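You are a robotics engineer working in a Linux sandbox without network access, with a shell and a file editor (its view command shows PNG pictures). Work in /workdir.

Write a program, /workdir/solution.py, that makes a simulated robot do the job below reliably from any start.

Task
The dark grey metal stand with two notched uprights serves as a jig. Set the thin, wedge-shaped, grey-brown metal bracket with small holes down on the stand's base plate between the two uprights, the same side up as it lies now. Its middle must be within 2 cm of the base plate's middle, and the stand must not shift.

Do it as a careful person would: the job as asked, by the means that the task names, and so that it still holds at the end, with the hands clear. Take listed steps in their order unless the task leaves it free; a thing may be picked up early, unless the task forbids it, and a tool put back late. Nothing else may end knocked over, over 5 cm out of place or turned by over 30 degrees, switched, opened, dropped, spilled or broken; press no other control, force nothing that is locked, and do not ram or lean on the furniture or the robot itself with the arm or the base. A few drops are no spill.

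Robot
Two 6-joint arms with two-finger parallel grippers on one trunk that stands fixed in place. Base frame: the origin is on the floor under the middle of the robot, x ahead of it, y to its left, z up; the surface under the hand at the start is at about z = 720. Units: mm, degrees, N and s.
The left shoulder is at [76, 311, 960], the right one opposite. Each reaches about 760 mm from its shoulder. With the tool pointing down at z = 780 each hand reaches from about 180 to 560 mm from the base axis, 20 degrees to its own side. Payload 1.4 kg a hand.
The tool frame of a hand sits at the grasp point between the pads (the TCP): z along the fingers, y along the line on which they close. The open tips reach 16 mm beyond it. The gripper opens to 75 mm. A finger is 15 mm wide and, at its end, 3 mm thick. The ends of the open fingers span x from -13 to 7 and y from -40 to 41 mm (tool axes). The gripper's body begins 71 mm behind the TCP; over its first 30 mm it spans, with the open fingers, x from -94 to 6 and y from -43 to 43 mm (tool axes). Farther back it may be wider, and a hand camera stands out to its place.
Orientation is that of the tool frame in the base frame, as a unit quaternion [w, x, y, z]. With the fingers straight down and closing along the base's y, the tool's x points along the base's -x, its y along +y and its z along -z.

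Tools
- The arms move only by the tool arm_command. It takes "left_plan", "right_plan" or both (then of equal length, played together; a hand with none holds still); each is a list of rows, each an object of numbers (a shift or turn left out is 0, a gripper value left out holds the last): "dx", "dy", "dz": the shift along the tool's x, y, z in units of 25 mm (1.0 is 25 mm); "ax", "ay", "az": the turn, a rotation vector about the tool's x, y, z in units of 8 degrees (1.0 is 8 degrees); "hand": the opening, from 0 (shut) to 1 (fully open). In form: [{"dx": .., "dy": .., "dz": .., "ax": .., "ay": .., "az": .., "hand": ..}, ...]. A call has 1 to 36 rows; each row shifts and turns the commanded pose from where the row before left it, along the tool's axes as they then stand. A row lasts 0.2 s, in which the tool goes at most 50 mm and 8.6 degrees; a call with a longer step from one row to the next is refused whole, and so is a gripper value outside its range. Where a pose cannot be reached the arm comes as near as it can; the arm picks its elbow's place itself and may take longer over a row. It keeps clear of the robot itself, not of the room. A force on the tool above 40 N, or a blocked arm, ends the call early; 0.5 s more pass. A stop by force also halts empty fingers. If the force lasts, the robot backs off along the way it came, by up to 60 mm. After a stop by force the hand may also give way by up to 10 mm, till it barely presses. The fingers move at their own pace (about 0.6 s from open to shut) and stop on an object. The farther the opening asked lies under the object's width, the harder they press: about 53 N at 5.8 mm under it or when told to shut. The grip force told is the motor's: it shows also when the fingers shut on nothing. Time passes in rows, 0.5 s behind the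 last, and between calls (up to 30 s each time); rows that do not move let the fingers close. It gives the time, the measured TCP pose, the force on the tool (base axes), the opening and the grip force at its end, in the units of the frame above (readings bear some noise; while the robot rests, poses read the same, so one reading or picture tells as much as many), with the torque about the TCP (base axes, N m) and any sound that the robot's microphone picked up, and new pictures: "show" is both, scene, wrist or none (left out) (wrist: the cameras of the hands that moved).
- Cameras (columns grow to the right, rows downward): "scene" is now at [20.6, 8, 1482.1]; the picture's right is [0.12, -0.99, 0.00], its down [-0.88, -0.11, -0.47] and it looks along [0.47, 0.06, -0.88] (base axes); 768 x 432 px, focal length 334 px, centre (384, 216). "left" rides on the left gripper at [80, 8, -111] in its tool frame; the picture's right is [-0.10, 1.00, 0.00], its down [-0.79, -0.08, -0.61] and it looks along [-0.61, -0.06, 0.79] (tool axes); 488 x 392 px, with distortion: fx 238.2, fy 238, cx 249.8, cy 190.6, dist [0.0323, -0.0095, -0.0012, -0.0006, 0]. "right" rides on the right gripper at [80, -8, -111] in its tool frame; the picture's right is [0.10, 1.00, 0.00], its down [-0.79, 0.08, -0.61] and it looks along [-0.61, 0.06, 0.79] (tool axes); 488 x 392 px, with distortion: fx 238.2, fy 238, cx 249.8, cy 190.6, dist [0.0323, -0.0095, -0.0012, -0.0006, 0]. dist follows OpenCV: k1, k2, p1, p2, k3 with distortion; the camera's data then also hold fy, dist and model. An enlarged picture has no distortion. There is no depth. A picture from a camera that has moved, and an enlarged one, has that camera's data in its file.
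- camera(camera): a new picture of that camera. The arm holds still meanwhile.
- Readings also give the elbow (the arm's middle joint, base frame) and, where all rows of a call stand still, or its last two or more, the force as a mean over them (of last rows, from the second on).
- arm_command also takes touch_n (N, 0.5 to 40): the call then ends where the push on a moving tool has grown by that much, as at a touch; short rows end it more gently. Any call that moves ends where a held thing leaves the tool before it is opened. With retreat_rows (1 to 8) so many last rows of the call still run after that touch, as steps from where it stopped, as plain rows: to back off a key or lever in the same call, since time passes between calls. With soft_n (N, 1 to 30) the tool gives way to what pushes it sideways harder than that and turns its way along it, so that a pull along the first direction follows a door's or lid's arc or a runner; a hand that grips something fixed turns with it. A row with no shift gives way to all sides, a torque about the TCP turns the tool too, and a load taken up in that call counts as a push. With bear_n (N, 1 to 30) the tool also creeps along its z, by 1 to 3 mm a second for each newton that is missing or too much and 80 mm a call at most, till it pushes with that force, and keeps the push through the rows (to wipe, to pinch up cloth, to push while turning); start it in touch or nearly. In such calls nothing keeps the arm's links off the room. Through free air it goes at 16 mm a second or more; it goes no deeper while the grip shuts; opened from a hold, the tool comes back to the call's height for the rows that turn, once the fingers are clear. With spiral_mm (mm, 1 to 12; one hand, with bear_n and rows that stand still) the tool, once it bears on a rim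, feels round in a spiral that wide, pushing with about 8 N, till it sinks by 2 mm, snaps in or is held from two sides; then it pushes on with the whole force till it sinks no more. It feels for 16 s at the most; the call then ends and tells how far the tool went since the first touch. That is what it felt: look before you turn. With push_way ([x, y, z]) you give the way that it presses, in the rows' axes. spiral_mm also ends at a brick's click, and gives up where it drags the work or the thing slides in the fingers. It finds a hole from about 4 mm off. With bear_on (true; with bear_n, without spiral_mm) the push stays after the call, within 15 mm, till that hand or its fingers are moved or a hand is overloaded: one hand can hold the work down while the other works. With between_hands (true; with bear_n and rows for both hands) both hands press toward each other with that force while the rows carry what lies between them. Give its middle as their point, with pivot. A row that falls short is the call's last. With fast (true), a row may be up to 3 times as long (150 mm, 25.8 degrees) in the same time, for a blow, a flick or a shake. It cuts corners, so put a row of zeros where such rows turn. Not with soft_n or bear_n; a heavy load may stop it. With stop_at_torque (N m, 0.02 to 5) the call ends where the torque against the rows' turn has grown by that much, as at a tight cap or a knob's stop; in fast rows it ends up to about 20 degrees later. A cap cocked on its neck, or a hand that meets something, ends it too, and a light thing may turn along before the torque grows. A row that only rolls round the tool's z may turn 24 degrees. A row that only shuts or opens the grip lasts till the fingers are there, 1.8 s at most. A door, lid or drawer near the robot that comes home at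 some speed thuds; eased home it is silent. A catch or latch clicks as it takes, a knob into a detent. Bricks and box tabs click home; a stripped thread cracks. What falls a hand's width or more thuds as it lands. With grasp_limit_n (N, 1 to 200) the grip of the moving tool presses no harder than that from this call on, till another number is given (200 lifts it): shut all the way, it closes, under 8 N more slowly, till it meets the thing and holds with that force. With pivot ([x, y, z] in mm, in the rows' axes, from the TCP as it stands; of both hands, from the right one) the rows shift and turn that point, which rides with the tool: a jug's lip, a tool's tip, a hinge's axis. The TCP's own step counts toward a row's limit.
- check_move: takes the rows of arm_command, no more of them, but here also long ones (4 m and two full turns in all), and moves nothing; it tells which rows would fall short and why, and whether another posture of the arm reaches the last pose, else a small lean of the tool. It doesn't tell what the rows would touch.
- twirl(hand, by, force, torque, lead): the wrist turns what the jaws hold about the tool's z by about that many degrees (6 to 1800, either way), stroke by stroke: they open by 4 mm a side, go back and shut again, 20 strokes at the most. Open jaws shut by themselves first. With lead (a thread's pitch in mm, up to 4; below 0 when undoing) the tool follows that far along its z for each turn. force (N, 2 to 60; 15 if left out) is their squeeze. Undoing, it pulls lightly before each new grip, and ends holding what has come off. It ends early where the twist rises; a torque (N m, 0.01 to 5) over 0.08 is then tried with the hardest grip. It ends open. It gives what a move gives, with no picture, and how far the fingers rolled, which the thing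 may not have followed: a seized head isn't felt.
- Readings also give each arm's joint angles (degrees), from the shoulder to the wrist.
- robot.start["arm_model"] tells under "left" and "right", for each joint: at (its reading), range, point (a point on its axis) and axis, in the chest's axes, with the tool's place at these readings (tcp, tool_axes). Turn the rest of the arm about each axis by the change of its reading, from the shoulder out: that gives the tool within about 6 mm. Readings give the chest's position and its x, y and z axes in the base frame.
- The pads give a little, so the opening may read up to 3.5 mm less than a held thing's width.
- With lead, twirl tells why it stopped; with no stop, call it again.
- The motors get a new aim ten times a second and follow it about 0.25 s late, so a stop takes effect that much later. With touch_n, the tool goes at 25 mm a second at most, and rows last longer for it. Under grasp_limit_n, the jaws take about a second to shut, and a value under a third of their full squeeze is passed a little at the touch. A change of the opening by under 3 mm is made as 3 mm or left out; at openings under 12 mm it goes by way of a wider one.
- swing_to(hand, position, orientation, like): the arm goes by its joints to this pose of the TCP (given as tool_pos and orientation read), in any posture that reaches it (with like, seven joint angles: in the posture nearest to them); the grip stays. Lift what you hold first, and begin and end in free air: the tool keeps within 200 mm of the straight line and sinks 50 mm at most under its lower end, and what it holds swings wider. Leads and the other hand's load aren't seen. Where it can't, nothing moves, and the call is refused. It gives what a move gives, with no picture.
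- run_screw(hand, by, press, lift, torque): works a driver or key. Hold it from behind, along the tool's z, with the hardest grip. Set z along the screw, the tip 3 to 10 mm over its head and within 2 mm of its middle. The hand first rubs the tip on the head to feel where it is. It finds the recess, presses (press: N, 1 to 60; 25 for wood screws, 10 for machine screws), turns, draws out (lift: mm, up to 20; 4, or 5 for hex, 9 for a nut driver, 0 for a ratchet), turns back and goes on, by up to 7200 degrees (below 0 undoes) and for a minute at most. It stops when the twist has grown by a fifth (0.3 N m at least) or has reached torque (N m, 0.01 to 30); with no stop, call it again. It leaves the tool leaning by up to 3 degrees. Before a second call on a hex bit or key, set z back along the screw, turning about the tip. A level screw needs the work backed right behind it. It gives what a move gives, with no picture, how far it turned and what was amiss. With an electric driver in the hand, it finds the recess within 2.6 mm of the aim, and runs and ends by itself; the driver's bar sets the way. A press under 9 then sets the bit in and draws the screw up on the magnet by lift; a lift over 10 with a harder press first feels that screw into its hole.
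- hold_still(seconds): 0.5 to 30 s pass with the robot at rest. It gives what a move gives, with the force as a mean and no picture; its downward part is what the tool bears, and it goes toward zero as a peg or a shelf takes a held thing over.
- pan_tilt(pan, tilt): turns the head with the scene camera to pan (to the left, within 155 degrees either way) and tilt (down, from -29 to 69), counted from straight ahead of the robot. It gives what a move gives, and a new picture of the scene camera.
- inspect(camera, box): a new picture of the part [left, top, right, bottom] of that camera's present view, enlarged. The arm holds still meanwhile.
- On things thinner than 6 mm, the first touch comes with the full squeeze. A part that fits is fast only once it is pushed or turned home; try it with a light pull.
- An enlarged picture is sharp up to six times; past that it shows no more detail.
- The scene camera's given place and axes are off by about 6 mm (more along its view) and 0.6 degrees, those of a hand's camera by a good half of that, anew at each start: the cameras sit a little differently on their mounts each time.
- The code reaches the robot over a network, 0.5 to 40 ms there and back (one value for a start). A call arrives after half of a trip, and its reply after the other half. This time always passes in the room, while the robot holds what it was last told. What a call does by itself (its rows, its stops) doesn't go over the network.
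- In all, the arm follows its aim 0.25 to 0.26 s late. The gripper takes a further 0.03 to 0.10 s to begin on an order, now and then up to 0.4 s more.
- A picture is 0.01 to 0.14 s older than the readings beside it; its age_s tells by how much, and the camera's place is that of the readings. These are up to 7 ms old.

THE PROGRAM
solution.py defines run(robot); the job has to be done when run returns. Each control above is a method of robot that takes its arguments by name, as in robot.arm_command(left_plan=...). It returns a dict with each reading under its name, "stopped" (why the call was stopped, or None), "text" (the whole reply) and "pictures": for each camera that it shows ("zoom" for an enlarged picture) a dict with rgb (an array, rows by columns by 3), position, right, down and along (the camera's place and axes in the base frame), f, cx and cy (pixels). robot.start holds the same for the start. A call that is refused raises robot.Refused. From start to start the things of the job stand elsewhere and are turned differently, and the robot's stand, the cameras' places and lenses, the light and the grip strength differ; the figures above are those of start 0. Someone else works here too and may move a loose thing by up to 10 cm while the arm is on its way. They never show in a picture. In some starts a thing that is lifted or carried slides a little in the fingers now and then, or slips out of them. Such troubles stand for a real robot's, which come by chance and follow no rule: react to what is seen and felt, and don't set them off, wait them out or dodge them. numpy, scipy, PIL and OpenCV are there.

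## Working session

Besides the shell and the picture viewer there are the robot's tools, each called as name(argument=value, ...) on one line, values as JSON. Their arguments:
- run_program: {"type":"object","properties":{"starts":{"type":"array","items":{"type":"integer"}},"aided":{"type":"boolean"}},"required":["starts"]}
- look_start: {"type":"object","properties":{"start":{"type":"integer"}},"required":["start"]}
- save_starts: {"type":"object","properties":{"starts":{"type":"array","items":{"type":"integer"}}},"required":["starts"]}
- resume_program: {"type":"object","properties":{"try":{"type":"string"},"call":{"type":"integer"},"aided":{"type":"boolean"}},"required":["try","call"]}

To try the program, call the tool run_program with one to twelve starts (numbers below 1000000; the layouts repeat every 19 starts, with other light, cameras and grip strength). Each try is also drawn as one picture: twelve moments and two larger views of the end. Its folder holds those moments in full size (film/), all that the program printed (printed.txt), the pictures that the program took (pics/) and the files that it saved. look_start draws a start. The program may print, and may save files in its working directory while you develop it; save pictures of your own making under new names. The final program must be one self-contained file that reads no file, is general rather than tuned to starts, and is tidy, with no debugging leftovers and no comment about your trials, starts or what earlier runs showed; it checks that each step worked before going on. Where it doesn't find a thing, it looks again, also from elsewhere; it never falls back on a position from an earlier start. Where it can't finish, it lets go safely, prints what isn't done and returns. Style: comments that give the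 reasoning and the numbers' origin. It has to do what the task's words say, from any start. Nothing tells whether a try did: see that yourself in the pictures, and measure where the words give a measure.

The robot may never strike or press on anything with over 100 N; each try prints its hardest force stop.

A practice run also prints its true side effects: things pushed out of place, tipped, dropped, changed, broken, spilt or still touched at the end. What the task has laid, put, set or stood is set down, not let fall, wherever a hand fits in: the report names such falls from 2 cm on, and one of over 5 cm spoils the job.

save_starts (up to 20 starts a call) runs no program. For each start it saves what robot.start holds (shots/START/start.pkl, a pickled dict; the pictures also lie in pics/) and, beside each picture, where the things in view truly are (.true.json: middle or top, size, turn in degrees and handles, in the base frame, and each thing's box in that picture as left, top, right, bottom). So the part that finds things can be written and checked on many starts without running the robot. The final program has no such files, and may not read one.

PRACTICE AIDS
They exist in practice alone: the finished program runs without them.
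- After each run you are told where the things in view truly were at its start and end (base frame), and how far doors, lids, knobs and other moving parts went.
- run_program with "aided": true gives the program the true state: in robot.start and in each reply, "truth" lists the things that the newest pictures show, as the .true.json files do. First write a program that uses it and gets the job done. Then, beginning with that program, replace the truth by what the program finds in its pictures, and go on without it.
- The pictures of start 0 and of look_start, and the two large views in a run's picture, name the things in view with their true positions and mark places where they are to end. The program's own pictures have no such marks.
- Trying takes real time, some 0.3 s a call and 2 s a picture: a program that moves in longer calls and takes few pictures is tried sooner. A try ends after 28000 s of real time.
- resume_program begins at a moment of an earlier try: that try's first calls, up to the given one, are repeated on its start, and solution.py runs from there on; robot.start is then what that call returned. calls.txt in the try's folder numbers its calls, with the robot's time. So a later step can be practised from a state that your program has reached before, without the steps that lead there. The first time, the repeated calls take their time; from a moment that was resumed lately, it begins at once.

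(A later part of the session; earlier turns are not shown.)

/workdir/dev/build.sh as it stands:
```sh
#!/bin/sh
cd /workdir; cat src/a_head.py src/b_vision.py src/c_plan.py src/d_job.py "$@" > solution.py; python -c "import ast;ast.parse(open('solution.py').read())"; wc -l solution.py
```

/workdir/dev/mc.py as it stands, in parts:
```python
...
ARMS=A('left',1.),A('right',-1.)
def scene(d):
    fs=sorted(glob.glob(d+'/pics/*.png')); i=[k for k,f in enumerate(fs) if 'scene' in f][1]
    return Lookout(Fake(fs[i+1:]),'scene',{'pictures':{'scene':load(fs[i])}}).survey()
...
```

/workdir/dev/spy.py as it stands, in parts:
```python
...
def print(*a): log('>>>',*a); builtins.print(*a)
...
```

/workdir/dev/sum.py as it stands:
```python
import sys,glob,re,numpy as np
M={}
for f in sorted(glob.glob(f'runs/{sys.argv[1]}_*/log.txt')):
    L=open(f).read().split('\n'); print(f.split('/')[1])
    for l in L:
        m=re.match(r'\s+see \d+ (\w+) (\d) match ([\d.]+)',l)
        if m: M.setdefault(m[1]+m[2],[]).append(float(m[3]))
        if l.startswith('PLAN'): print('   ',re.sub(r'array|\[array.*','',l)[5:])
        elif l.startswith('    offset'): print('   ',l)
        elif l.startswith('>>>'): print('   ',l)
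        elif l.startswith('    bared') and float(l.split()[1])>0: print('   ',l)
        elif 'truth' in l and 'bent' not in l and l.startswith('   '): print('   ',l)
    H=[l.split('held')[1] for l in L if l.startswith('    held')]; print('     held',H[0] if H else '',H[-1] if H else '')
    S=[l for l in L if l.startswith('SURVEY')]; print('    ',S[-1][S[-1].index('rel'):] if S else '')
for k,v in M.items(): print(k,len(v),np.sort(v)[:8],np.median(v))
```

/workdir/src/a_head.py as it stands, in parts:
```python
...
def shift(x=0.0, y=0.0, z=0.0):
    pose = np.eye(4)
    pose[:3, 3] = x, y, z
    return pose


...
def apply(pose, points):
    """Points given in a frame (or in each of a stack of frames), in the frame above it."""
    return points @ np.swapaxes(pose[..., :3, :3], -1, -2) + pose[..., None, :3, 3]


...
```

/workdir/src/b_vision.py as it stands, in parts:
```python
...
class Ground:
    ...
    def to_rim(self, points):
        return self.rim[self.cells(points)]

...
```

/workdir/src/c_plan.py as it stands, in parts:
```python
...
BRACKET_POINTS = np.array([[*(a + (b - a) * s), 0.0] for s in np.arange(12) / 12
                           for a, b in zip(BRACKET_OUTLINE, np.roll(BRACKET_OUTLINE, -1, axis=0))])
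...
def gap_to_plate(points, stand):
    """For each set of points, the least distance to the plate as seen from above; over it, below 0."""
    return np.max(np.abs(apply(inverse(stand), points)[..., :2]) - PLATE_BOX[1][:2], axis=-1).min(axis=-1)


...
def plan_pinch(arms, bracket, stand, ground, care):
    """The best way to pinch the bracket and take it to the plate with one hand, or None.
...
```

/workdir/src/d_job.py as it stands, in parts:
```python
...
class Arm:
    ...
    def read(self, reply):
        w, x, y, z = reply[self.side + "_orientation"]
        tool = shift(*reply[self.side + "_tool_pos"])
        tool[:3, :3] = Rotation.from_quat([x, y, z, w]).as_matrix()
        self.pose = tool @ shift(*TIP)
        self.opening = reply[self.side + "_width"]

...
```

run_program(starts=[318251,141166,474297,677264,127160,714854,310655,76020,515162,633301,228134,867764])

```text
start 318251: the program ran to its end; ended at 56 s after 59 calls; force stops 0; side effects: none; picture: runs/024_start318251/film.png
truly, at the start (base frame, mm): bent shield plate middle [657.0, 114.0, 722.0], turned -135.0 degrees; soldering iron rest middle [361.0, -144.0, 753.0], turned -45.0 degrees; solder sucker plunger middle [482.0, -331.0, 730.0], slid to -0.0 (shut 0.0, open 36.0); blue solder sucker middle [560.0, -253.0, 730.0], turned -135.0 degrees; red meter probe middle [422.0, -413.0, 727.0], turned -135.0 degrees; black meter probe middle [450.0, -441.0, 727.0], turned -135.0 degrees; block battery middle [643.0, -276.0, 744.0], turned -125.0 degrees; small flux brush middle [655.0, -132.0, 724.0], turned -133.0 degrees; red test lead middle [473.0, -507.0, 725.0]; flux tin lid middle [693.0, -170.0, 739.0], turned -135.0 degrees; tin of flux paste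 middle [693.0, -170.0, 730.0], turned -135.0 degrees; teal multimeter middle [651.0, -410.0, 741.0], turned -135.0 degrees; black test lead middle [509.0, -525.0, 724.0]
truly, at the end (base frame, mm): bent shield plate middle [361.0, -144.0, 730.0], turned -133.0 degrees; soldering iron rest middle [361.0, -144.0, 753.0], turned -45.0 degrees; red meter probe middle [422.0, -413.0, 727.0], turned -135.0 degrees; black meter probe middle [450.0, -441.0, 727.0], turned -135.0 degrees; solder sucker plunger middle [482.0, -331.0, 730.0], slid to -0.0 (shut 0.0, open 36.0); red test lead middle [473.0, -507.0, 725.0]; blue solder sucker middle [560.0, -253.0, 730.0], turned -135.0 degrees; black test lead middle [509.0, -525.0, 724.0]
truly, parts that move: solder sucker plunger slides from 0 (shut) to 36 (open) mm: -0 at the start, -0 to -0 on the way, -0 at the end; multimeter dial turns from 0 (shut) to 180 (open) degrees: 0 at the start, 0 to 0 on the way, 0 at the end; solder sucker release button slides from 0 (shut) to 3 (open) mm: -0 at the start, -0 to -0 on the way, -0 at the end; red strip switch turns from -12 (shut) to 12 (open) degrees: -12 at the start, -12 to -12 on the way, -12 at the end
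Done: the bracket lies on the base plate, 4 mm from its middle.

start 141166: the program ran to its end; ended at 124 s after 127 calls; force stops 0; side effects: none; picture: runs/024_start141166/film.png
truly, at the start (base frame, mm): bent shield plate middle [628.0, 93.0, 722.0], turned -135.0 degrees; soldering iron rest middle [501.0, -98.0, 753.0], turned -45.0 degrees
truly, at the end (base frame, mm): bent shield plate middle [499.0, -103.0, 730.0], turned -134.0 degrees; soldering iron rest middle [501.0, -98.0, 753.0], turned -45.0 degrees; red meter probe middle [493.0, -413.0, 727.0], turned -135.0 degrees; black meter probe middle [521.0, -441.0, 727.0], turned -135.0 degrees; solder sucker plunger middle [553.0, -331.0, 730.0], slid to -0.0 (shut 0.0, open 36.0); red test lead middle [544.0, -507.0, 725.0]; blue solder sucker middle [630.0, -253.0, 730.0], turned -135.0 degrees; black test lead middle [580.0, -525.0, 724.0]
truly, parts that move: solder sucker plunger slides from 0 (shut) to 36 (open) mm: -0 at the start, -0 to -0 on the way, -0 at the end; solder sucker release button slides from 0 (shut) to 3 (open) mm: -0 at the start, -0 to -0 on the way, -0 at the end; red strip switch turns from -12 (shut) to 12 (open) degrees: -12 at the start, -12 to -12 on the way, -12 at the end; multimeter dial turns from 0 (shut) to 180 (open) degrees: 0 at the start, 0 to 0 on the way, 0 at the end
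Done: the bracket lies on the base plate, 3 mm from its middle.

start 474297: the program ran to its end; ended at 95 s after 102 calls; force stops 0; side effects: none; picture: runs/024_start474297/film.png
truly, at the start (base frame, mm): bent shield plate middle [626.0, 188.0, 722.0], turned -135.0 degrees; soldering iron rest middle [349.0, -160.0, 753.0], turned -45.0 degrees; solder sucker plunger middle [482.0, -260.0, 730.0], slid to -0.0 (shut 0.0, open 36.0); blue solder sucker middle [560.0, -183.0, 730.0], turned -135.0 degrees; red meter probe middle [422.0, -342.0, 727.0], turned -135.0 degrees; black meter probe middle [450.0, -370.0, 727.0], turned -135.0 degrees; block battery middle [644.0, -205.0, 744.0], turned -125.0 degrees; small flux brush middle [655.0, -61.0, 724.0], turned -133.0 degrees; red test lead middle [473.0, -437.0, 725.0]; flux tin lid middle [693.0, -99.0, 739.0], turned -135.0 degrees; tin of flux paste middle [693.0, -99.0, 730.0], turned -135.0 degrees; multimeter dial middle [643.0, -332.0, 757.0], turned to 0.0 degrees (shut 0.0, open 180.0)
truly, at the end (base frame, mm): bent shield plate middle [350.0, -160.0, 730.0], turned -140.0 degrees; soldering iron rest middle [349.0, -160.0, 753.0], turned -45.0 degrees; red meter probe middle [422.0, -342.0, 727.0], turned -135.0 degrees; black meter probe middle [450.0, -370.0, 727.0], turned -135.0 degrees; solder sucker plunger middle [482.0, -260.0, 730.0], slid to -0.0 (shut 0.0, open 36.0); red test lead middle [473.0, -437.0, 725.0]; black test lead middle [509.0, -454.0, 724.0]; blue solder sucker middle [560.0, -183.0, 730.0], turned -135.0 degrees; multimeter dial middle [643.0, -332.0, 757.0], turned to 0.0 degrees (shut 0.0, open 180.0)
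truly, parts that move: solder sucker plunger slides from 0 (shut) to 36 (open) mm: -0 at the start, -0 to -0 on the way, -0 at the end; multimeter dial turns from 0 (shut) to 180 (open) degrees: 0 at the start, 0 to 0 on the way, 0 at the end; solder sucker release button slides from 0 (shut) to 3 (open) mm: -0 at the start, -0 to -0 on the way, -0 at the end; red strip switch turns from -12 (shut) to 12 (open) degrees: -12 at the start, -12 to -12 on the way, -12 at the end
Looking again: the bracket lies 23 mm from where it was thought to be.
Done: the bracket lies on the base plate, 4 mm from its middle.

start 677264: the program ran to its end; ended at 64 s after 67 calls; force stops 0; side effects: none; picture: runs/024_start677264/film.png
truly, at the start (base frame, mm): bent shield plate middle [571.0, 49.0, 722.0], turned -135.0 degrees; soldering iron rest middle [373.0, -226.0, 753.0], turned -45.0 degrees; solder sucker plunger middle [482.0, -331.0, 730.0], slid to -0.0 (shut 0.0, open 36.0); blue solder sucker middle [560.0, -253.0, 730.0], turned -135.0 degrees; red meter probe middle [422.0, -413.0, 727.0], turned -135.0 degrees; black meter probe middle [450.0, -441.0, 727.0], turned -135.0 degrees; block battery middle [643.0, -276.0, 744.0], turned -125.0 degrees; small flux brush middle [655.0, -132.0, 724.0], turned -133.0 degrees; red test lead middle [473.0, -507.0, 725.0]; flux tin lid middle [693.0, -170.0, 739.0], turned -135.0 degrees; tin of flux paste middle [693.0, -170.0, 730.0], turned -135.0 degrees; black test lead middle [509.0, -525.0, 724.0]; teal multimeter middle [651.0, -410.0, 741.0], turned -135.0 degrees
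truly, at the end (base frame, mm): bent shield plate middle [379.0, -222.0, 730.0], turned -132.0 degrees; soldering iron rest middle [373.0, -226.0, 753.0], turned -45.0 degrees; red meter probe middle [422.0, -413.0, 727.0], turned -135.0 degrees; black meter probe middle [450.0, -441.0, 727.0], turned -135.0 degrees; solder sucker plunger middle [482.0, -331.0, 730.0], slid to -0.0 (shut 0.0, open 36.0); red test lead middle [473.0, -507.0, 725.0]; blue solder sucker middle [560.0, -253.0, 730.0], turned -135.0 degrees; black test lead middle [509.0, -525.0, 724.0]
truly, parts that move: solder sucker plunger slides from 0 (shut) to 36 (open) mm: -0 at the start, -0 to -0 on the way, -0 at the end; multimeter dial turns from 0 (shut) to 180 (open) degrees: 0 at the start, 0 to 0 on the way, 0 at the end; solder sucker release button slides from 0 (shut) to 3 (open) mm: -0 at the start, -0 to -0 on the way, -0 at the end; red strip switch turns from -12 (shut) to 12 (open) degrees: -12 at the start, -12 to -12 on the way, -12 at the end
Looking again: the bracket lies 25 mm from where it was thought to be.
Done: the bracket lies on the base plate, 11 mm from its middle.

start 127160: the program ran to its end; ended at 67 s after 69 calls; force stops 0; side effects: none; picture: runs/024_start127160/film.png
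truly, at the start (base frame, mm): bent shield plate middle [600.0, 97.0, 722.0], turned -135.0 degrees; soldering iron rest middle [387.0, -124.0, 753.0], turned -45.0 degrees; solder sucker plunger middle [518.0, -295.0, 730.0], slid to -0.0 (shut 0.0, open 36.0); blue solder sucker middle [595.0, -218.0, 730.0], turned -135.0 degrees; red meter probe middle [457.0, -378.0, 727.0], turned -135.0 degrees; black meter probe middle [485.0, -406.0, 727.0], turned -135.0 degrees; block battery middle [679.0, -240.0, 744.0], turned -125.0 degrees; small flux brush middle [690.0, -97.0, 724.0], turned -133.0 degrees; red test lead middle [509.0, -472.0, 725.0]; multimeter dial middle [678.0, -367.0, 757.0], turned to 0.0 degrees (shut 0.0, open 180.0); flux tin lid middle [728.0, -134.0, 739.0], turned -135.0 degrees; tin of flux paste middle [728.0, -134.0, 730.0], turned -135.0 degrees; teal multimeter middle [686.0, -375.0, 741.0], turned -135.0 degrees; black test lead middle [545.0, -489.0, 724.0]; reel of solder wire middle [776.0, -264.0, 737.0], turned -135.0 degrees
truly, at the end (base frame, mm): bent shield plate middle [388.0, -123.0, 730.0], turned -131.0 degrees; soldering iron rest middle [387.0, -124.0, 753.0], turned -45.0 degrees; red meter probe middle [457.0, -378.0, 727.0], turned -135.0 degrees; black meter probe middle [485.0, -406.0, 727.0], turned -135.0 degrees; solder sucker plunger middle [518.0, -295.0, 730.0], slid to -0.0 (shut 0.0, open 36.0); red test lead middle [509.0, -472.0, 725.0]; black test lead middle [545.0, -489.0, 724.0]; blue solder sucker middle [595.0, -218.0, 730.0], turned -135.0 degrees
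truly, parts that move: solder sucker plunger slides from 0 (shut) to 36 (open) mm: -0 at the start, -0 to -0 on the way, -0 at the end; multimeter dial turns from 0 (shut) to 180 (open) degrees: 0 at the start, 0 to 0 on the way, 0 at the end; solder sucker release button slides from 0 (shut) to 3 (open) mm: -0 at the start, -0 to -0 on the way, -0 at the end; red strip switch turns from -12 (shut) to 12 (open) degrees: -12 at the start, -12 to -12 on the way, -12 at the end
Looking again: the bracket lies 15 mm from where it was thought to be.
Done: the bracket lies on the base plate, 5 mm from its middle.

start 714854: the program ran to its end; ended at 54 s after 57 calls; force stops 0; side effects: none; picture: runs/024_start714854/film.png
truly, at the start (base frame, mm): bent shield plate middle [588.0, -59.0, 722.0], turned -135.0 degrees; soldering iron rest middle [453.0, -179.0, 753.0], turned -45.0 degrees; red meter probe middle [457.0, -378.0, 727.0], turned -135.0 degrees; solder sucker plunger middle [518.0, -295.0, 730.0], slid to -0.0 (shut 0.0, open 36.0); black meter probe middle [485.0, -406.0, 727.0], turned -135.0 degrees; blue solder sucker middle [595.0, -218.0, 730.0], turned -135.0 degrees; red test lead middle [509.0, -472.0, 725.0]; black test lead middle [545.0, -489.0, 724.0]
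truly, at the end (base frame, mm): bent shield plate middle [457.0, -176.0, 730.0], turned -133.0 degrees; soldering iron rest middle [453.0, -179.0, 753.0], turned -45.0 degrees; red meter probe middle [457.0, -378.0, 727.0], turned -135.0 degrees; black meter probe middle [485.0, -406.0, 727.0], turned -135.0 degrees; solder sucker plunger middle [518.0, -295.0, 730.0], slid to -0.0 (shut 0.0, open 36.0); red test lead middle [509.0, -472.0, 725.0]; solder sucker release button middle [554.0, -259.0, 743.0], slid to -0.0 (shut 0.0, open 3.0); black test lead middle [545.0, -489.0, 724.0]; blue solder sucker middle [595.0, -218.0, 730.0], turned -135.0 degrees
truly, parts that move: solder sucker plunger slides from 0 (shut) to 36 (open) mm: -0 at the start, -0 to -0 on the way, -0 at the end; solder sucker release button slides from 0 (shut) to 3 (open) mm: -0 at the start, -0 to -0 on the way, -0 at the end; multimeter dial turns from 0 (shut) to 180 (open) degrees: 0 at the start, 0 to 0 on the way, 0 at the end
Done: the bracket lies on the base plate, 8 mm from its middle.

start 310655: the program ran to its end; ended at 46 s after 48 calls; force stops 0; side effects: none; picture: runs/024_start310655/film.png
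truly, at the start (base frame, mm): bent shield plate middle [513.0, 88.0, 722.0], turned -135.0 degrees; soldering iron rest middle [477.0, -125.0, 753.0], turned -45.0 degrees; solder sucker plunger middle [518.0, -295.0, 730.0], slid to -0.0 (shut 0.0, open 36.0); solder sucker release button middle [554.0, -259.0, 743.0], slid to -0.0 (shut 0.0, open 3.0); red meter probe middle [457.0, -378.0, 727.0], turned -135.0 degrees; blue solder sucker middle [595.0, -218.0, 730.0], turned -135.0 degrees; black meter probe middle [485.0, -406.0, 727.0], turned -135.0 degrees; red test lead middle [509.0, -472.0, 725.0]; block battery middle [679.0, -240.0, 744.0], turned -125.0 degrees; multimeter dial middle [678.0, -367.0, 757.0], turned to 0.0 degrees (shut 0.0, open 180.0); black test lead middle [545.0, -489.0, 724.0]; small flux brush middle [690.0, -97.0, 724.0], turned -133.0 degrees; teal multimeter middle [686.0, -375.0, 741.0], turned -135.0 degrees; flux tin lid middle [728.0, -134.0, 739.0], turned -135.0 degrees; tin of flux paste middle [728.0, -134.0, 730.0], turned -135.0 degrees; reel of solder wire middle [776.0, -264.0, 737.0], turned -135.0 degrees
truly, at the end (base frame, mm): bent shield plate middle [479.0, -128.0, 730.0], turned -135.0 degrees; soldering iron rest middle [477.0, -125.0, 753.0], turned -45.0 degrees; red meter probe middle [457.0, -378.0, 727.0], turned -135.0 degrees; black meter probe middle [485.0, -406.0, 727.0], turned -135.0 degrees; solder sucker plunger middle [518.0, -295.0, 730.0], slid to -0.0 (shut 0.0, open 36.0); red test lead middle [509.0, -472.0, 725.0]; solder sucker release button middle [554.0, -259.0, 743.0], slid to -0.0 (shut 0.0, open 3.0); black test lead middle [545.0, -489.0, 724.0]; blue solder sucker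 middle [595.0, -218.0, 730.0], turned -135.0 degrees
truly, parts that move: solder sucker plunger slides from 0 (shut) to 36 (open) mm: -0 at the start, -0 to -0 on the way, -0 at the end; solder sucker release button slides from 0 (shut) to 3 (open) mm: -0 at the start, -0 to -0 on the way, -0 at the end; multimeter dial turns from 0 (shut) to 180 (open) degrees: 0 at the start, 0 to 0 on the way, 0 at the end
Looking again: the bracket lies 25 mm from where it was thought to be.
Done: the bracket lies on the base plate, 5 mm from its middle.

start 76020: the program ran to its end; ended at 115 s after 113 calls; force stops 0; side effects: none; picture: runs/024_start76020/film.png
truly, at the start (base frame, mm): bent shield plate middle [657.0, 114.0, 722.0], turned -135.0 degrees; soldering iron rest middle [361.0, -144.0, 753.0], turned -45.0 degrees; solder sucker plunger middle [482.0, -331.0, 730.0], slid to -0.0 (shut 0.0, open 36.0); blue solder sucker middle [560.0, -253.0, 730.0], turned -135.0 degrees; red meter probe middle [422.0, -413.0, 727.0], turned -135.0 degrees; black meter probe middle [450.0, -441.0, 727.0], turned -135.0 degrees; small flux brush middle [655.0, -132.0, 724.0], turned -133.0 degrees
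truly, at the end (base frame, mm): bent shield plate middle [364.0, -142.0, 730.0], turned -133.0 degrees; soldering iron rest middle [361.0, -144.0, 753.0], turned -45.0 degrees; red meter probe middle [422.0, -413.0, 727.0], turned -135.0 degrees; black meter probe middle [450.0, -441.0, 727.0], turned -135.0 degrees; solder sucker plunger middle [482.0, -331.0, 730.0], slid to -0.0 (shut 0.0, open 36.0); red test lead middle [473.0, -507.0, 725.0]; blue solder sucker middle [560.0, -253.0, 730.0], turned -135.0 degrees; black test lead middle [509.0, -524.0, 724.0]; multimeter dial middle [643.0, -402.0, 757.0], turned to 0.0 degrees (shut 0.0, open 180.0)
truly, parts that move: solder sucker plunger slides from 0 (shut) to 36 (open) mm: -0 at the start, -0 to -0 on the way, -0 at the end; multimeter dial turns from 0 (shut) to 180 (open) degrees: 0 at the start, 0 to 0 on the way, 0 at the end; solder sucker release button slides from 0 (shut) to 3 (open) mm: -0 at the start, -0 to -0 on the way, -0 at the end; red strip switch turns from -12 (shut) to 12 (open) degrees: -12 at the start, -12 to -12 on the way, -12 at the end
Looking again: the bracket lies 21 mm from where it was thought to be.
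Looking again: the bracket lies 22 mm from where it was thought to be.
Done: the bracket lies on the base plate, 7 mm from its middle.

start 515162: the program ran to its end; ended at 115 s after 98 calls; force stops 0; side effects: none; picture: runs/024_start515162/film.png
truly, at the start (base frame, mm): bent shield plate middle [628.0, 93.0, 722.0], turned -135.0 degrees; soldering iron rest middle [501.0, -98.0, 753.0], turned -45.0 degrees; solder sucker plunger middle [553.0, -331.0, 730.0], slid to -0.0 (shut 0.0, open 36.0); blue solder sucker middle [630.0, -253.0, 730.0], turned -135.0 degrees; red meter probe middle [493.0, -413.0, 727.0], turned -135.0 degrees; black meter probe middle [521.0, -441.0, 727.0], turned -135.0 degrees; block battery middle [714.0, -276.0, 744.0], turned -125.0 degrees; small flux brush middle [726.0, -132.0, 724.0], turned -133.0 degrees; flux tin lid middle [764.0, -170.0, 739.0], turned -135.0 degrees; red test lead middle [544.0, -507.0, 725.0]; tin of flux paste middle [764.0, -170.0, 730.0], turned -135.0 degrees
truly, at the end (base frame, mm): bent shield plate middle [505.0, -96.0, 730.0], turned -134.0 degrees; soldering iron rest middle [501.0, -98.0, 753.0], turned -45.0 degrees; red meter probe middle [493.0, -413.0, 727.0], turned -135.0 degrees; black meter probe middle [521.0, -441.0, 727.0], turned -135.0 degrees; solder sucker plunger middle [553.0, -331.0, 730.0], slid to -0.0 (shut 0.0, open 36.0); red test lead middle [544.0, -507.0, 725.0]; blue solder sucker middle [630.0, -253.0, 730.0], turned -135.0 degrees; black test lead middle [580.0, -525.0, 724.0]
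truly, parts that move: solder sucker plunger slides from 0 (shut) to 36 (open) mm: -0 at the start, -0 to -0 on the way, -0 at the end; solder sucker release button slides from 0 (shut) to 3 (open) mm: -0 at the start, -0 to -0 on the way, -0 at the end; red strip switch turns from -12 (shut) to 12 (open) degrees: -12 at the start, -12 to -12 on the way, -12 at the end; multimeter dial turns from 0 (shut) to 180 (open) degrees: 0 at the start, 0 to 0 on the way, 0 at the end
Looking again: the bracket lies 18 mm from where it was thought to be.
Done: the bracket lies on the base plate, 8 mm from its middle.

start 633301: the program ran to its end; ended at 55 s after 59 calls; force stops 0; side effects: none; picture: runs/024_start633301/film.png
truly, at the start (base frame, mm): bent shield plate middle [600.0, 97.0, 722.0], turned -135.0 degrees; soldering iron rest middle [387.0, -124.0, 753.0], turned -45.0 degrees; solder sucker plunger middle [518.0, -295.0, 730.0], slid to -0.0 (shut 0.0, open 36.0); red meter probe middle [457.0, -378.0, 727.0], turned -135.0 degrees; blue solder sucker middle [595.0, -218.0, 730.0], turned -135.0 degrees; black meter probe middle [485.0, -406.0, 727.0], turned -135.0 degrees; red test lead middle [509.0, -472.0, 725.0]; block battery middle [679.0, -240.0, 744.0], turned -125.0 degrees; black test lead middle [545.0, -489.0, 724.0]; small flux brush middle [690.0, -97.0, 724.0], turned -133.0 degrees; teal multimeter middle [686.0, -375.0, 741.0], turned -135.0 degrees; flux tin lid middle [728.0, -134.0, 739.0], turned -135.0 degrees
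truly, at the end (base frame, mm): bent shield plate middle [390.0, -122.0, 730.0], turned -131.0 degrees; soldering iron rest middle [387.0, -124.0, 753.0], turned -45.0 degrees; red meter probe middle [457.0, -378.0, 727.0], turned -135.0 degrees; black meter probe middle [485.0, -406.0, 727.0], turned -135.0 degrees; solder sucker plunger middle [518.0, -295.0, 730.0], slid to -0.0 (shut 0.0, open 36.0); red test lead middle [509.0, -472.0, 725.0]; black test lead middle [545.0, -489.0, 724.0]; blue solder sucker middle [595.0, -218.0, 730.0], turned -135.0 degrees
truly, parts that move: solder sucker plunger slides from 0 (shut) to 36 (open) mm: -0 at the start, -0 to -0 on the way, -0 at the end; solder sucker release button slides from 0 (shut) to 3 (open) mm: -0 at the start, -0 to -0 on the way, -0 at the end; red strip switch turns from -12 (shut) to 12 (open) degrees: -12 at the start, -12 to -12 on the way, -12 at the end; multimeter dial turns from 0 (shut) to 180 (open) degrees: 0 at the start, 0 to 0 on the way, 0 at the end
Done: the bracket lies on the base plate, 7 mm from its middle.

start 228134: the program ran to its end; ended at 67 s after 65 calls; force stops 0; side effects: none; picture: runs/024_start228134/film.png
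truly, at the start (base frame, mm): bent shield plate middle [657.0, 114.0, 722.0], turned -135.0 degrees; soldering iron rest middle [361.0, -144.0, 753.0], turned -45.0 degrees; solder sucker plunger middle [482.0, -331.0, 730.0], slid to -0.0 (shut 0.0, open 36.0); blue solder sucker middle [560.0, -253.0, 730.0], turned -135.0 degrees; red meter probe middle [422.0, -413.0, 727.0], turned -135.0 degrees; black meter probe middle [450.0, -441.0, 727.0], turned -135.0 degrees; block battery middle [643.0, -276.0, 744.0], turned -125.0 degrees; small flux brush middle [655.0, -132.0, 724.0], turned -133.0 degrees; flux tin lid middle [693.0, -170.0, 739.0], turned -135.0 degrees; tin of flux paste middle [693.0, -170.0, 730.0], turned -135.0 degrees; multimeter dial middle [643.0, -402.0, 757.0], turned to 0.0 degrees (shut 0.0, open 180.0); red test lead middle [473.0, -507.0, 725.0]; teal multimeter middle [651.0, -410.0, 741.0], turned -135.0 degrees; black test lead middle [509.0, -525.0, 724.0]; reel of solder wire middle [741.0, -300.0, 737.0], turned -135.0 degrees
truly, at the end (base frame, mm): bent shield plate middle [362.0, -144.0, 730.0], turned -133.0 degrees; soldering iron rest middle [361.0, -144.0, 753.0], turned -45.0 degrees; red meter probe middle [422.0, -413.0, 727.0], turned -135.0 degrees; black meter probe middle [450.0, -441.0, 727.0], turned -135.0 degrees; solder sucker plunger middle [482.0, -331.0, 730.0], slid to -0.0 (shut 0.0, open 36.0); red test lead middle [473.0, -507.0, 725.0]; blue solder sucker middle [560.0, -253.0, 730.0], turned -135.0 degrees; black test lead middle [509.0, -525.0, 724.0]; multimeter dial middle [643.0, -402.0, 757.0], turned to 0.0 degrees (shut 0.0, open 180.0)
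truly, parts that move: solder sucker plunger slides from 0 (shut) to 36 (open) mm: -0 at the start, -0 to -0 on the way, -0 at the end; multimeter dial turns from 0 (shut) to 180 (open) degrees: 0 at the start, 0 to 0 on the way, 0 at the end; solder sucker release button slides from 0 (shut) to 3 (open) mm: -0 at the start, -0 to -0 on the way, -0 at the end; red strip switch turns from -12 (shut) to 12 (open) degrees: -12 at the start, -12 to -12 on the way, -12 at the end
Looking again: the bracket lies 20 mm from where it was thought to be.
Done: the bracket lies on the base plate, 5 mm from its middle.

start 867764: the program ran to its end; ended at 110 s after 104 calls; force stops 0; side effects: none; picture: runs/024_start867764/film.png
truly, at the start (base frame, mm): bent shield plate middle [628.0, 93.0, 722.0], turned -135.0 degrees; soldering iron rest middle [501.0, -98.0, 753.0], turned -45.0 degrees; solder sucker plunger middle [553.0, -331.0, 730.0], slid to -0.0 (shut 0.0, open 36.0); solder sucker release button middle [589.0, -295.0, 743.0], slid to -0.0 (shut 0.0, open 3.0); red meter probe middle [493.0, -413.0, 727.0], turned -135.0 degrees; blue solder sucker middle [630.0, -253.0, 730.0], turned -135.0 degrees; black meter probe middle [521.0, -441.0, 727.0], turned -135.0 degrees; block battery middle [714.0, -276.0, 744.0], turned -125.0 degrees; small flux brush middle [726.0, -132.0, 724.0], turned -133.0 degrees; red test lead middle [544.0, -507.0, 725.0]
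truly, at the end (base frame, mm): bent shield plate middle [499.0, -101.0, 730.0], turned -134.0 degrees; soldering iron rest middle [501.0, -98.0, 753.0], turned -45.0 degrees; red meter probe middle [493.0, -413.0, 727.0], turned -135.0 degrees; black meter probe middle [521.0, -441.0, 727.0], turned -135.0 degrees; solder sucker plunger middle [553.0, -331.0, 730.0], slid to -0.0 (shut 0.0, open 36.0); red test lead middle [544.0, -507.0, 725.0]; blue solder sucker middle [630.0, -253.0, 730.0], turned -135.0 degrees; black test lead middle [580.0, -525.0, 724.0]
truly, parts that move: solder sucker plunger slides from 0 (shut) to 36 (open) mm: -0 at the start, -0 to -0 on the way, -0 at the end; solder sucker release button slides from 0 (shut) to 3 (open) mm: -0 at the start, -0 to -0 on the way, -0 at the end; red strip switch turns from -12 (shut) to 12 (open) degrees: -12 at the start, -12 to -12 on the way, -12 at the end; multimeter dial turns from 0 (shut) to 180 (open) degrees: 0 at the start, 0 to 0 on the way, 0 at the end
Looking again: the bracket lies 21 mm from where it was thought to be.
Done: the bracket lies on the base plate, 1 mm from its middle.
```

```bash
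cd /workdir && dev/build.sh; python dev/sum.py 024 | grep -v held; python dev/miss2.py 024; grep -h -E "SURVEY|PLAN" runs/024_start141166/log.txt runs/024_start515162/log.txt runs/024_start867764/log.txt runs/024_start76020/log.txt | cut -c1-140
```

```text
948 solution.py
024_start127160
    ('Slide', ('left', 35, 26), ([   0, -160]))
        offset [ -6.  -10.3  -4.7] miss [ 0.5 -9.4 -1.3]
    ('Pinch', ('right', 35, -18), 
    >>> Looking again: the bracket lies 15 mm from where it was thought to be.
    ('Pinch', ('right', 35, -18), 
        offset [-14.3  -3.5  10.6] miss [-4.1  2.2  5. ]
    >>> Done: the bracket lies on the base plate, 5 mm from its middle.
     rel [-1.5 -0.5] 
024_start141166
    ('Slide', ('left', 35, 27), ([  20, -140]))
        offset [ 4.4 -6.7  0.1] miss [ 2.6 -9.1 -2.6]
    ('Slide', ('left', 45, 18), ([  0, -40]))
        offset [  3.6 -10.7   3.6] miss [ 1.8 -8.1 -1.6]
    ('Slide', ('right', 35, -104), ([-20, -80]))
        offset [ 1.8  2.2 14.2] miss [3.  1.8 5.4]
    ('Pinch', ('right', 35, -18), 
        offset [-1.9  4.2 12.4] miss [-0.5 -0.2  0.7]
    ('Pinch', ('right', 20, -18), 
        offset [-5.2  7.1 10.4] miss [-0.9  3.   3.5]
    >>> Done: the bracket lies on the base plate, 3 mm from its middle.
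     rel [4.7 2.4] 
024_start228134
    ('Slide', ('left', 35, -61), ([-140,  -40]))
    >>> Looking again: the bracket lies 20 mm from where it was thought to be.
    ('Slide', ('left', 35, -151), ([-140,  -40]))
        offset [ 20.9 -10.8   4.3] miss [1.4 2.8 1.4]
    ('Pinch', ('right', 35, -18), 
        offset [10.5  3.   3.2] miss [-1.6  1.2  1.3]
    >>> Done: the bracket lies on the base plate, 5 mm from its middle.
     rel [-1.4  1.1] 
024_start310655
    ('Pinch', ('right', 35, -18), 
    >>> Looking again: the bracket lies 25 mm from where it was thought to be.
    ('Pinch', ('right', 35, -18), 
        offset [ 14.5 -17.4  -6.8] miss [-4.6 -0.1  2.2]
    >>> Done: the bracket lies on the base plate, 5 mm from its middle.
     rel [0.7 4. ] 
024_start318251
    ('Slide', ('left', 35, 29), ([ -60, -180]))
        offset [ 8.2 -9.6 -1.6] miss [ 0.5 -8.1 -2. ]
    ('Pinch', ('right', 35, -18), 
        offset [-0.1 -2.9  5.9] miss [-1.2 -1.7  5.3]
    >>> Done: the bracket lies on the base plate, 4 mm from its middle.
     rel [-1.3  0.3] 
024_start474297
    ('Slide', ('left', 35, -55), ([-120, -120]))
    >>> Looking again: the bracket lies 23 mm from where it was thought to be.
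    ('Slide', ('left', 35, -55), ([-120, -120]))
        offset [ 15.7 -17.3  -5.4] miss [-5.2 -0.2  1.3]
    ('Pinch', ('right', 35, -18), 
        offset [0.9 7.4 7.7] miss [-3.5 -0.3  2.4]
    ('Pinch', ('right', 20, -18), 
        offset [4.1 5.9 8.4] miss [0.1 1.2 2.4]
    >>> Done: the bracket lies on the base plate, 4 mm from its middle.
     rel [-0.3  1.2] 
024_start515162
    ('Slide', ('left', 35, 27), ([  20, -140]))
    >>> Looking again: the bracket lies 18 mm from where it was thought to be.
    ('Slide', ('left', 45, 27), ([  20, -140]))
        offset [ -4.4 -16.4  11.5] miss [ 2.6 -5.7  3.2]
    ('Slide', ('left', 35, -11), ([-20, -80]))
        offset [ -1.2 -19.9  12.7] miss [ 0.7 -3.7  4. ]
    ('Slide', ('right', 35, -143), ([ -60, -160]))
        offset [ 0.5  0.3 11.8] miss [4.7 3.5 1.1]
    ('Pinch', ('right', 35, -18), 
        offset [ 2.8 -6.1 11.3] miss [-1.4  0.8  2.4]
    >>> Done: the bracket lies on the base plate, 8 mm from its middle.
     rel [-4.9  2.1] 
024_start633301
    ('Slide', ('left', 35, 25), ([   0, -160]))
        offset [ 7.1 -9.5  0.6] miss [ 2.4 -4.1  3.2]
    ('Pinch', ('right', 35, -18), 
        offset [6.3 4.  4.7] miss [-6.4  3.6  3.3]
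    >>> Done: the bracket lies on the base plate, 7 mm from its middle.
     rel [-3.8 -0.5] 
024_start677264
    ('Slide', ('left', 25, -69), ([-40,   0]))
    >>> Looking again: the bracket lies 25 mm from where it was thought to be.
    ('Slide', ('left', 35, -69), ([-40,   0]))
        offset [ -1.6 -25.1  10.5] miss [-3.6  1.5  4.6]
    ('Pinch', ('right', 35, -18), 
        offset [-1.1  1.7  3.5] miss [-5.8  0.7  1.9]
    >>> Done: the bracket lies on the base plate, 11 mm from its middle.
     rel [-7.7  1.2] 
024_start714854
    ('Slide', ('right', 35, -55), ([-60,  40]))
        offset [-2.8  4.9  3.1] miss [-6.   1.7  0.9]
    ('Pinch', ('right', 25, -18), 
        offset [-4.   7.8  4.6] miss [-1.5  0.1 -0.4]
    >>> Done: the bracket lies on the base plate, 8 mm from its middle.
     rel [-5.2  0.3] 
024_start76020
    ('Slide', ('left', 25, 28), ([ -40, -140]))
    >>> Looking again: the bracket lies 21 mm from where it was thought to be.
    ('Slide', ('left', 35, 28), ([ -40, -140]))
        offset [20.2 -1.1  5.6] miss [ 0.6 -2.4  2.8]
    ('Slide', ('left', 35, -165), ([-40, -20]))
        offset [ 20.6 -12.4   7. ] miss [-1.6 -0.1  3.5]
    ('Pinch', ('right', 35, -18), 
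    >>> Looking again: the bracket lies 22 mm from where it was thought to be.
    ('Slide', ('left', 35, 16), ([  0, -60]))
        offset [19.4 -2.8  5.7] miss [ 0.5 -2.8  2. ]
    ('Pinch', ('right', 35, -18), 
        offset [19.7  5.9  2.1] miss [-5.8  1.   1.1]
    >>> Done: the bracket lies on the base plate, 7 mm from its middle.
     rel [-4.3  0.9] 
024_start867764
    ('Slide', ('left', 45, 27), ([  20, -140]))
    >>> Looking again: the bracket lies 21 mm from where it was thought to be.
    ('Slide', ('left', 35, 27), ([  20, -140]))
        offset [ -7.2 -17.2   7.9] miss [ 1.3 -3.8  3.2]
    ('Slide', ('left', 45, 22), ([  0, -40]))
        offset [-10.8 -18.9  11.1] miss [ 1.6 -2.5  2.3]
    ('Slide', ('right', 35, -106), ([ -40, -100]))
        offset [-10.9  -3.1  12.1] miss [5.3 3.4 2.1]
    ('Pinch', ('right', 30, -18), 
        offset [ -8.3 -10.4   9.9] miss [-1.9  0.1  4.1]
    >>> Done: the bracket lies on the base plate, 1 mm from its middle.
     rel [3.  1.3] 
plate1 54 [1.44 1.44 1.45 1.46 1.47 1.49 1.49 1.5 ] 1.665
bracket1 215 [1.29 1.33 1.39 1.41 1.42 1.42 1.45 1.48] 1.75
bracket3 53 [1.08 1.15 1.19 1.2  1.2  1.22 1.23 1.25] 1.48
bay1 29 [1.07 1.34 1.42 1.46 1.54 1.54 1.56 1.58] 1.65
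024_start127160   l roll -90 tilt 35 37 lean -47 1.76 [ 4.5 -5.3  6.4] way [   0. -160.] err [1.5 4.8] turn 0.0
024_start141166   l roll -90 tilt 35 37 lean -46 1.74 [ 2.3 -6.1  7.4] way [  20. -140.] err [ 1.5 11.6] turn -1.0
024_start318251   l roll -90 tilt 35 37 lean -44 1.75 [ 3.6 -4.1  6.3] way [ -60. -180.] err [2.9 6.3] turn 0.0
024_start515162   l roll -90 tilt 35 35 lean -83 1.77 [-0.1 -5.4 -1.2] way [-20. -80.] err [ 8.  28.8] turn 0.0
024_start633301   l roll -90 tilt 35 37 lean -46 1.75 [ 1.8 -5.5 -0.3] way [   0. -160.] err [3.  4.3] turn 0.0
024_start76020    l roll -90 tilt 35 35 lean -43 1.72 [ 2.1 -2.9 -0.9] way [ -40. -140.] err [26.1 35.8] turn 3.0
024_start76020    l roll -90 tilt 35 36 lean -55 1.74 [ 1.5 -3.1 -0. ] way [  0. -60.] err [2.2 6.3] turn -3.0
024_start867764   l roll -90 tilt 35 37 lean -45 1.73 [ 2.6 -4.5 -0.4] way [  20. -140.] err [ 0.4 12. ] turn -5.0
024_start141166   l roll -90 tilt 45 47 lean -53 1.73 [ 1.2 -4.8  6.8] way [  0. -40.] err [ 5.6 16.7] turn -7.0
024_start515162   l roll -90 tilt 45 46 lean -44 1.74 [ 2.6 -6.3  1.8] way [  20. -140.] err [23.1 83.2] turn 34.0
024_start867764   l roll -90 tilt 45 45 lean -49 1.58 [ 0.9 -3.6  0.1] way [  0. -40.] err [ 7.2 16.2] turn -1.0
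024_start474297   l roll 0 tilt 35 38 lean -38 1.73 [ 3.9 -3.2  1.9] way [-120. -120.] err [-9.5 -3.5] turn 0.0
024_start677264   l roll 0 tilt 35 37 lean -53 1.69 [ 4.6 -3.4 -1.7] way [-40.   0.] err [-1.5  3.3] turn 0.0
024_start714854   r roll 0 tilt 35 38 lean -36 1.59 [ 5.4 -1.9  2.6] way [-60.  40.] err [-2.8 -5.6] turn 0.0
024_start141166   r roll 90 tilt 35 37 lean 3 1.68 [ 4.4  3.3 -3.4] way [-20. -80.] err [-4.3 -0.9] turn -1.0
024_start228134   l roll 90 tilt 35 38 lean -43 1.80 [ 3.2 -1.1  0.4] way [-140.  -40.] err [-3.6  4.5] turn -1.0
024_start515162   r roll 90 tilt 35 36 lean -35 1.81 [5.6 1.9 1.1] way [ -60. -160.] err [5.7 5.8] turn 0.0
024_start76020    l roll 90 tilt 35 36 lean -57 1.79 [-0.3 -2.5 -2.9] way [-40. -20.] err [-5.3  2.9] turn -5.0
024_start867764   r roll 90 tilt 35 36 lean 0 1.57 [3.8 5.4 0.2] way [ -40. -100.] err [-6.8 -2. ] turn -1.0
SURVEY scene [630.5  99.2 720. ] -135 [501.6 -91.6] -135 rel [-225.9  -44.6] 
PLAN ('Slide', ('left', 35, 27), array([  20, -140]))
SURVEY scene [652.  -29.2 720. ] -136 [501.6 -91.8] -135 rel [-150.9   61.5] 
PLAN ('Slide', ('left', 45, 18), array([  0, -40]))
SURVEY scene [657.6 -52.5 720. ] -143 [501.4 -91.5] -135 rel [-138.4   82.3] 
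PLAN ('Slide', ('right', 35, -104), array([-20, -80]))
SURVEY scene [ 633.3 -133.4  720. ] -144 [501.8 -91.8] -135 rel [-64.  122.1] 
PLAN ('Pinch', ('right', 35, -18), [array([ 633., -133.]), array([ 565., -156.]), array([502., -92.])])
SURVEY scene [509.7 -86.4 728. ] -135 [501.9 -91.5] -135 rel [-9.1  1.9] 
PLAN ('Pinch', ('right', 20, -18), [array([510., -86.]), array([502., -91.])])
SURVEY scene [499.8 -96.6 728. ] -134 [501.4 -91.6] -135 rel [4.7 2.4] 
SURVEY scene [631.2 101.7 720. ] -135 [501.4 -88.9] -135 rel [-226.2  -44.5] 
PLAN ('Slide', ('left', 35, 27), array([  20, -140]))
SURVEY scene [631.3 101.  720. ] -135 [501.7 -89.6] -135 rel [-226.2  -44.6] 
PLAN ('Slide', ('left', 45, 27), array([  20, -140]))
SURVEY scene [674.4  44.2 720. ] -101 [501.1 -88.5] -135 rel [-216.6   27.2] 
PLAN ('Slide', ('left', 35, -11), array([-20, -80]))
SURVEY scene [662.4  -7.  720. ] -101 [501.3 -88.4] -135 rel [-171.9   55.3] 
PLAN ('Slide', ('right', 35, -143), array([ -60, -160]))
SURVEY scene [ 608.1 -161.2  720. ] -101 [500.9 -88.2] -135 rel [-25.  127.2] 
PLAN ('Pinch', ('right', 35, -18), [array([ 608., -161.]), array([501., -88.])])
SURVEY scene [506.5 -86.8 728. ] -135 [501.5 -88.7] -135 rel [-4.9  2.1] 
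SURVEY scene [634.4 102.9 720. ] -135 [506.5 -88.9] -135 rel [-226.1  -44.7] 
PLAN ('Slide', ('left', 45, 27), array([  20, -140]))
SURVEY scene [634.5 103.2 720. ] -135 [506.6 -88.6] -135 rel [-226.2  -44.7] 
PLAN ('Slide', ('left', 35, 27), array([  20, -140]))
SURVEY scene [654.9 -24.8 720. ] -140 [506.7 -88.2] -135 rel [-149.5   60.3] 
PLAN ('Slide', ('left', 45, 22), array([  0, -40]))
SURVEY scene [662.1 -48.6 720. ] -141 [506.3 -88.8] -135 rel [-138.4   82.1] 
PLAN ('Slide', ('right', 35, -106), array([ -40, -100]))
SURVEY scene [ 615.3 -150.6  720. ] -142 [506.8 -88.2] -135 rel [-32.4 120.9] 
PLAN ('Pinch', ('right', 30, -18), [array([ 615., -151.]), array([507., -88.])])
SURVEY scene [505.7 -91.8 728. ] -134 [506.9 -88.7] -135 rel [3.  1.3] 
SURVEY scene [635.6 117.1 720. ] -134 [ 342.8 -143.9] -134 rel [-391.3   26.8] 
PLAN ('Slide', ('left', 25, 28), array([ -40, -140]))
SURVEY scene [635.8 117.4 720. ] -134 [ 342.9 -143.7] -134 rel [-391.4   26.7] 
PLAN ('Slide', ('left', 35, 28), array([ -40, -140]))
SURVEY scene [621.9  13.2 720. ] -131 [ 342.7 -144. ] -134 rel [-307.6   89.7] 
PLAN ('Slide', ('left', 35, -165), array([-40, -20]))
SURVEY scene [576.6  -3.9 720. ] -136 [ 342.8 -144.1] -134 rel [-263.7   69.1] 
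PLAN ('Pinch', ('right', 35, -18), [array([577.,  -4.]), array([592., -19.]), array([ 407., -207.]), array([ 343., -144.])])
SURVEY scene [576.7  -3.5 720. ] -136 [ 342.8 -143.7] -134 rel [-263.8   69.1] 
PLAN ('Slide', ('left', 35, 16), array([  0, -60]))
SURVEY scene [578.9 -57.2 720. ] -139 [ 342.8 -143.7] -134 rel [-227.   108.3] 
PLAN ('Pinch', ('right', 35, -18), [array([579., -57.]), array([ 407., -207.]), array([ 343., -144.])])
SURVEY scene [ 346.4 -141.7  728. ] -132 [ 342.8 -144.1] -134 rel [-4.3  0.9] 
```

```bash
cd /workdir && cat > dev/pocket.py <<'EOF'
import sys
src=open('dev/mc.py').read().split("def one(d)")[0]
exec(src)
def one(d):
    stand,b,g=scene(d); out=d+f' b {b[:2,3].round()} s {stand[:2,3].round()}\n'
    for y in range(20,-81,-10):
        out+=f'{y:4d} '
        for x in range(-140,-19,10):
            p=shift(x,y)@b; pts=apply(p,BRACKET_POINTS)
            if g.to_rim(p[:3,3])<50: c='r'
            elif gap_to_plate(pts,stand)<25: c='p'
            else: c=next((k for k,care in (('3',1.5),('2',1.0),('1',.75),('0',.5)) if plan_pinch(ARMS,p,stand,g,care)),'.')
            out+=c+' '
        out+='\n'
    return out
if __name__=='__main__':
    for r in mp.Pool().map(one,['runs/011_start53','runs/024_start141166','runs/024_start515162','runs/024_start867764'],1): print(r)
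EOF
python dev/pocket.py
```

```text
runs/011_start53 b [627.  94.] s [497. -97.]
  20 r r r r r r r r r r r r r 
  10 r r r r r r r r r r r r r 
   0 r r r r r r r r r r r r . 
 -10 r r r r r r r r r r r . . 
 -20 r r r r r r r r r r . . . 
 -30 r r r r r r r r r . . . . 
 -40 r r r r r r r r p p p . . 
 -50 r r r r r r r p p p p p . 
 -60 r r r r r r p p p p p p p 
 -70 r r r r r p p p p p p p p 
 -80 r r r r p p p p p p p p p 

runs/024_start141166 b [630.  99.] s [502. -92.]
  20 r r r r r r r r r r r r r 
  10 r r r r r r r r r r r r r 
   0 r r r r r r r r r r r r . 
 -10 r r r r r r r r r r r . . 
 -20 r r r r r r r r r r . . . 
 -30 r r r r r r r r r . . . . 
 -40 r r r r r r r r p p p . . 
 -50 r r r r r r r p p p p p . 
 -60 r r r r r r p p p p p p p 
 -70 r r r r r p p p p p p p p 
 -80 r r r r p p p p p p p p p 

runs/024_start515162 b [631. 102.] s [501. -89.]
  20 r r r r r r r r r r r r r 
  10 r r r r r r r r r r r r r 
   0 r r r r r r r r r r r r . 
 -10 r r r r r r r r r r r . . 
 -20 r r r r r r r r r r . . . 
 -30 r r r r r r r r r . . . . 
 -40 r r r r r r r r p p . . . 
 -50 r r r r r r r p p p p . . 
 -60 r r r r r r p p p p p p . 
 -70 r r r r r p p p p p p p p 
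 -80 r r r r p p p p p p p p p 

runs/024_start867764 b [634. 103.] s [507. -89.]
  20 r r r r r r r r r r r r r 
  10 r r r r r r r r r r r r r 
   0 r r r r r r r r r r r r . 
 -10 r r r r r r r r r r r . . 
 -20 r r r r r r r r r r . . . 
 -30 r r r r r r r r r . . . . 
 -40 r r r r r r r r p p . . . 
 -50 r r r r r r r p p p p . . 
 -60 r r r r r r p p p p p p p 
 -70 r r r r r p p p p p p p p 
 -80 r r r r p p p p p p p p p 
```

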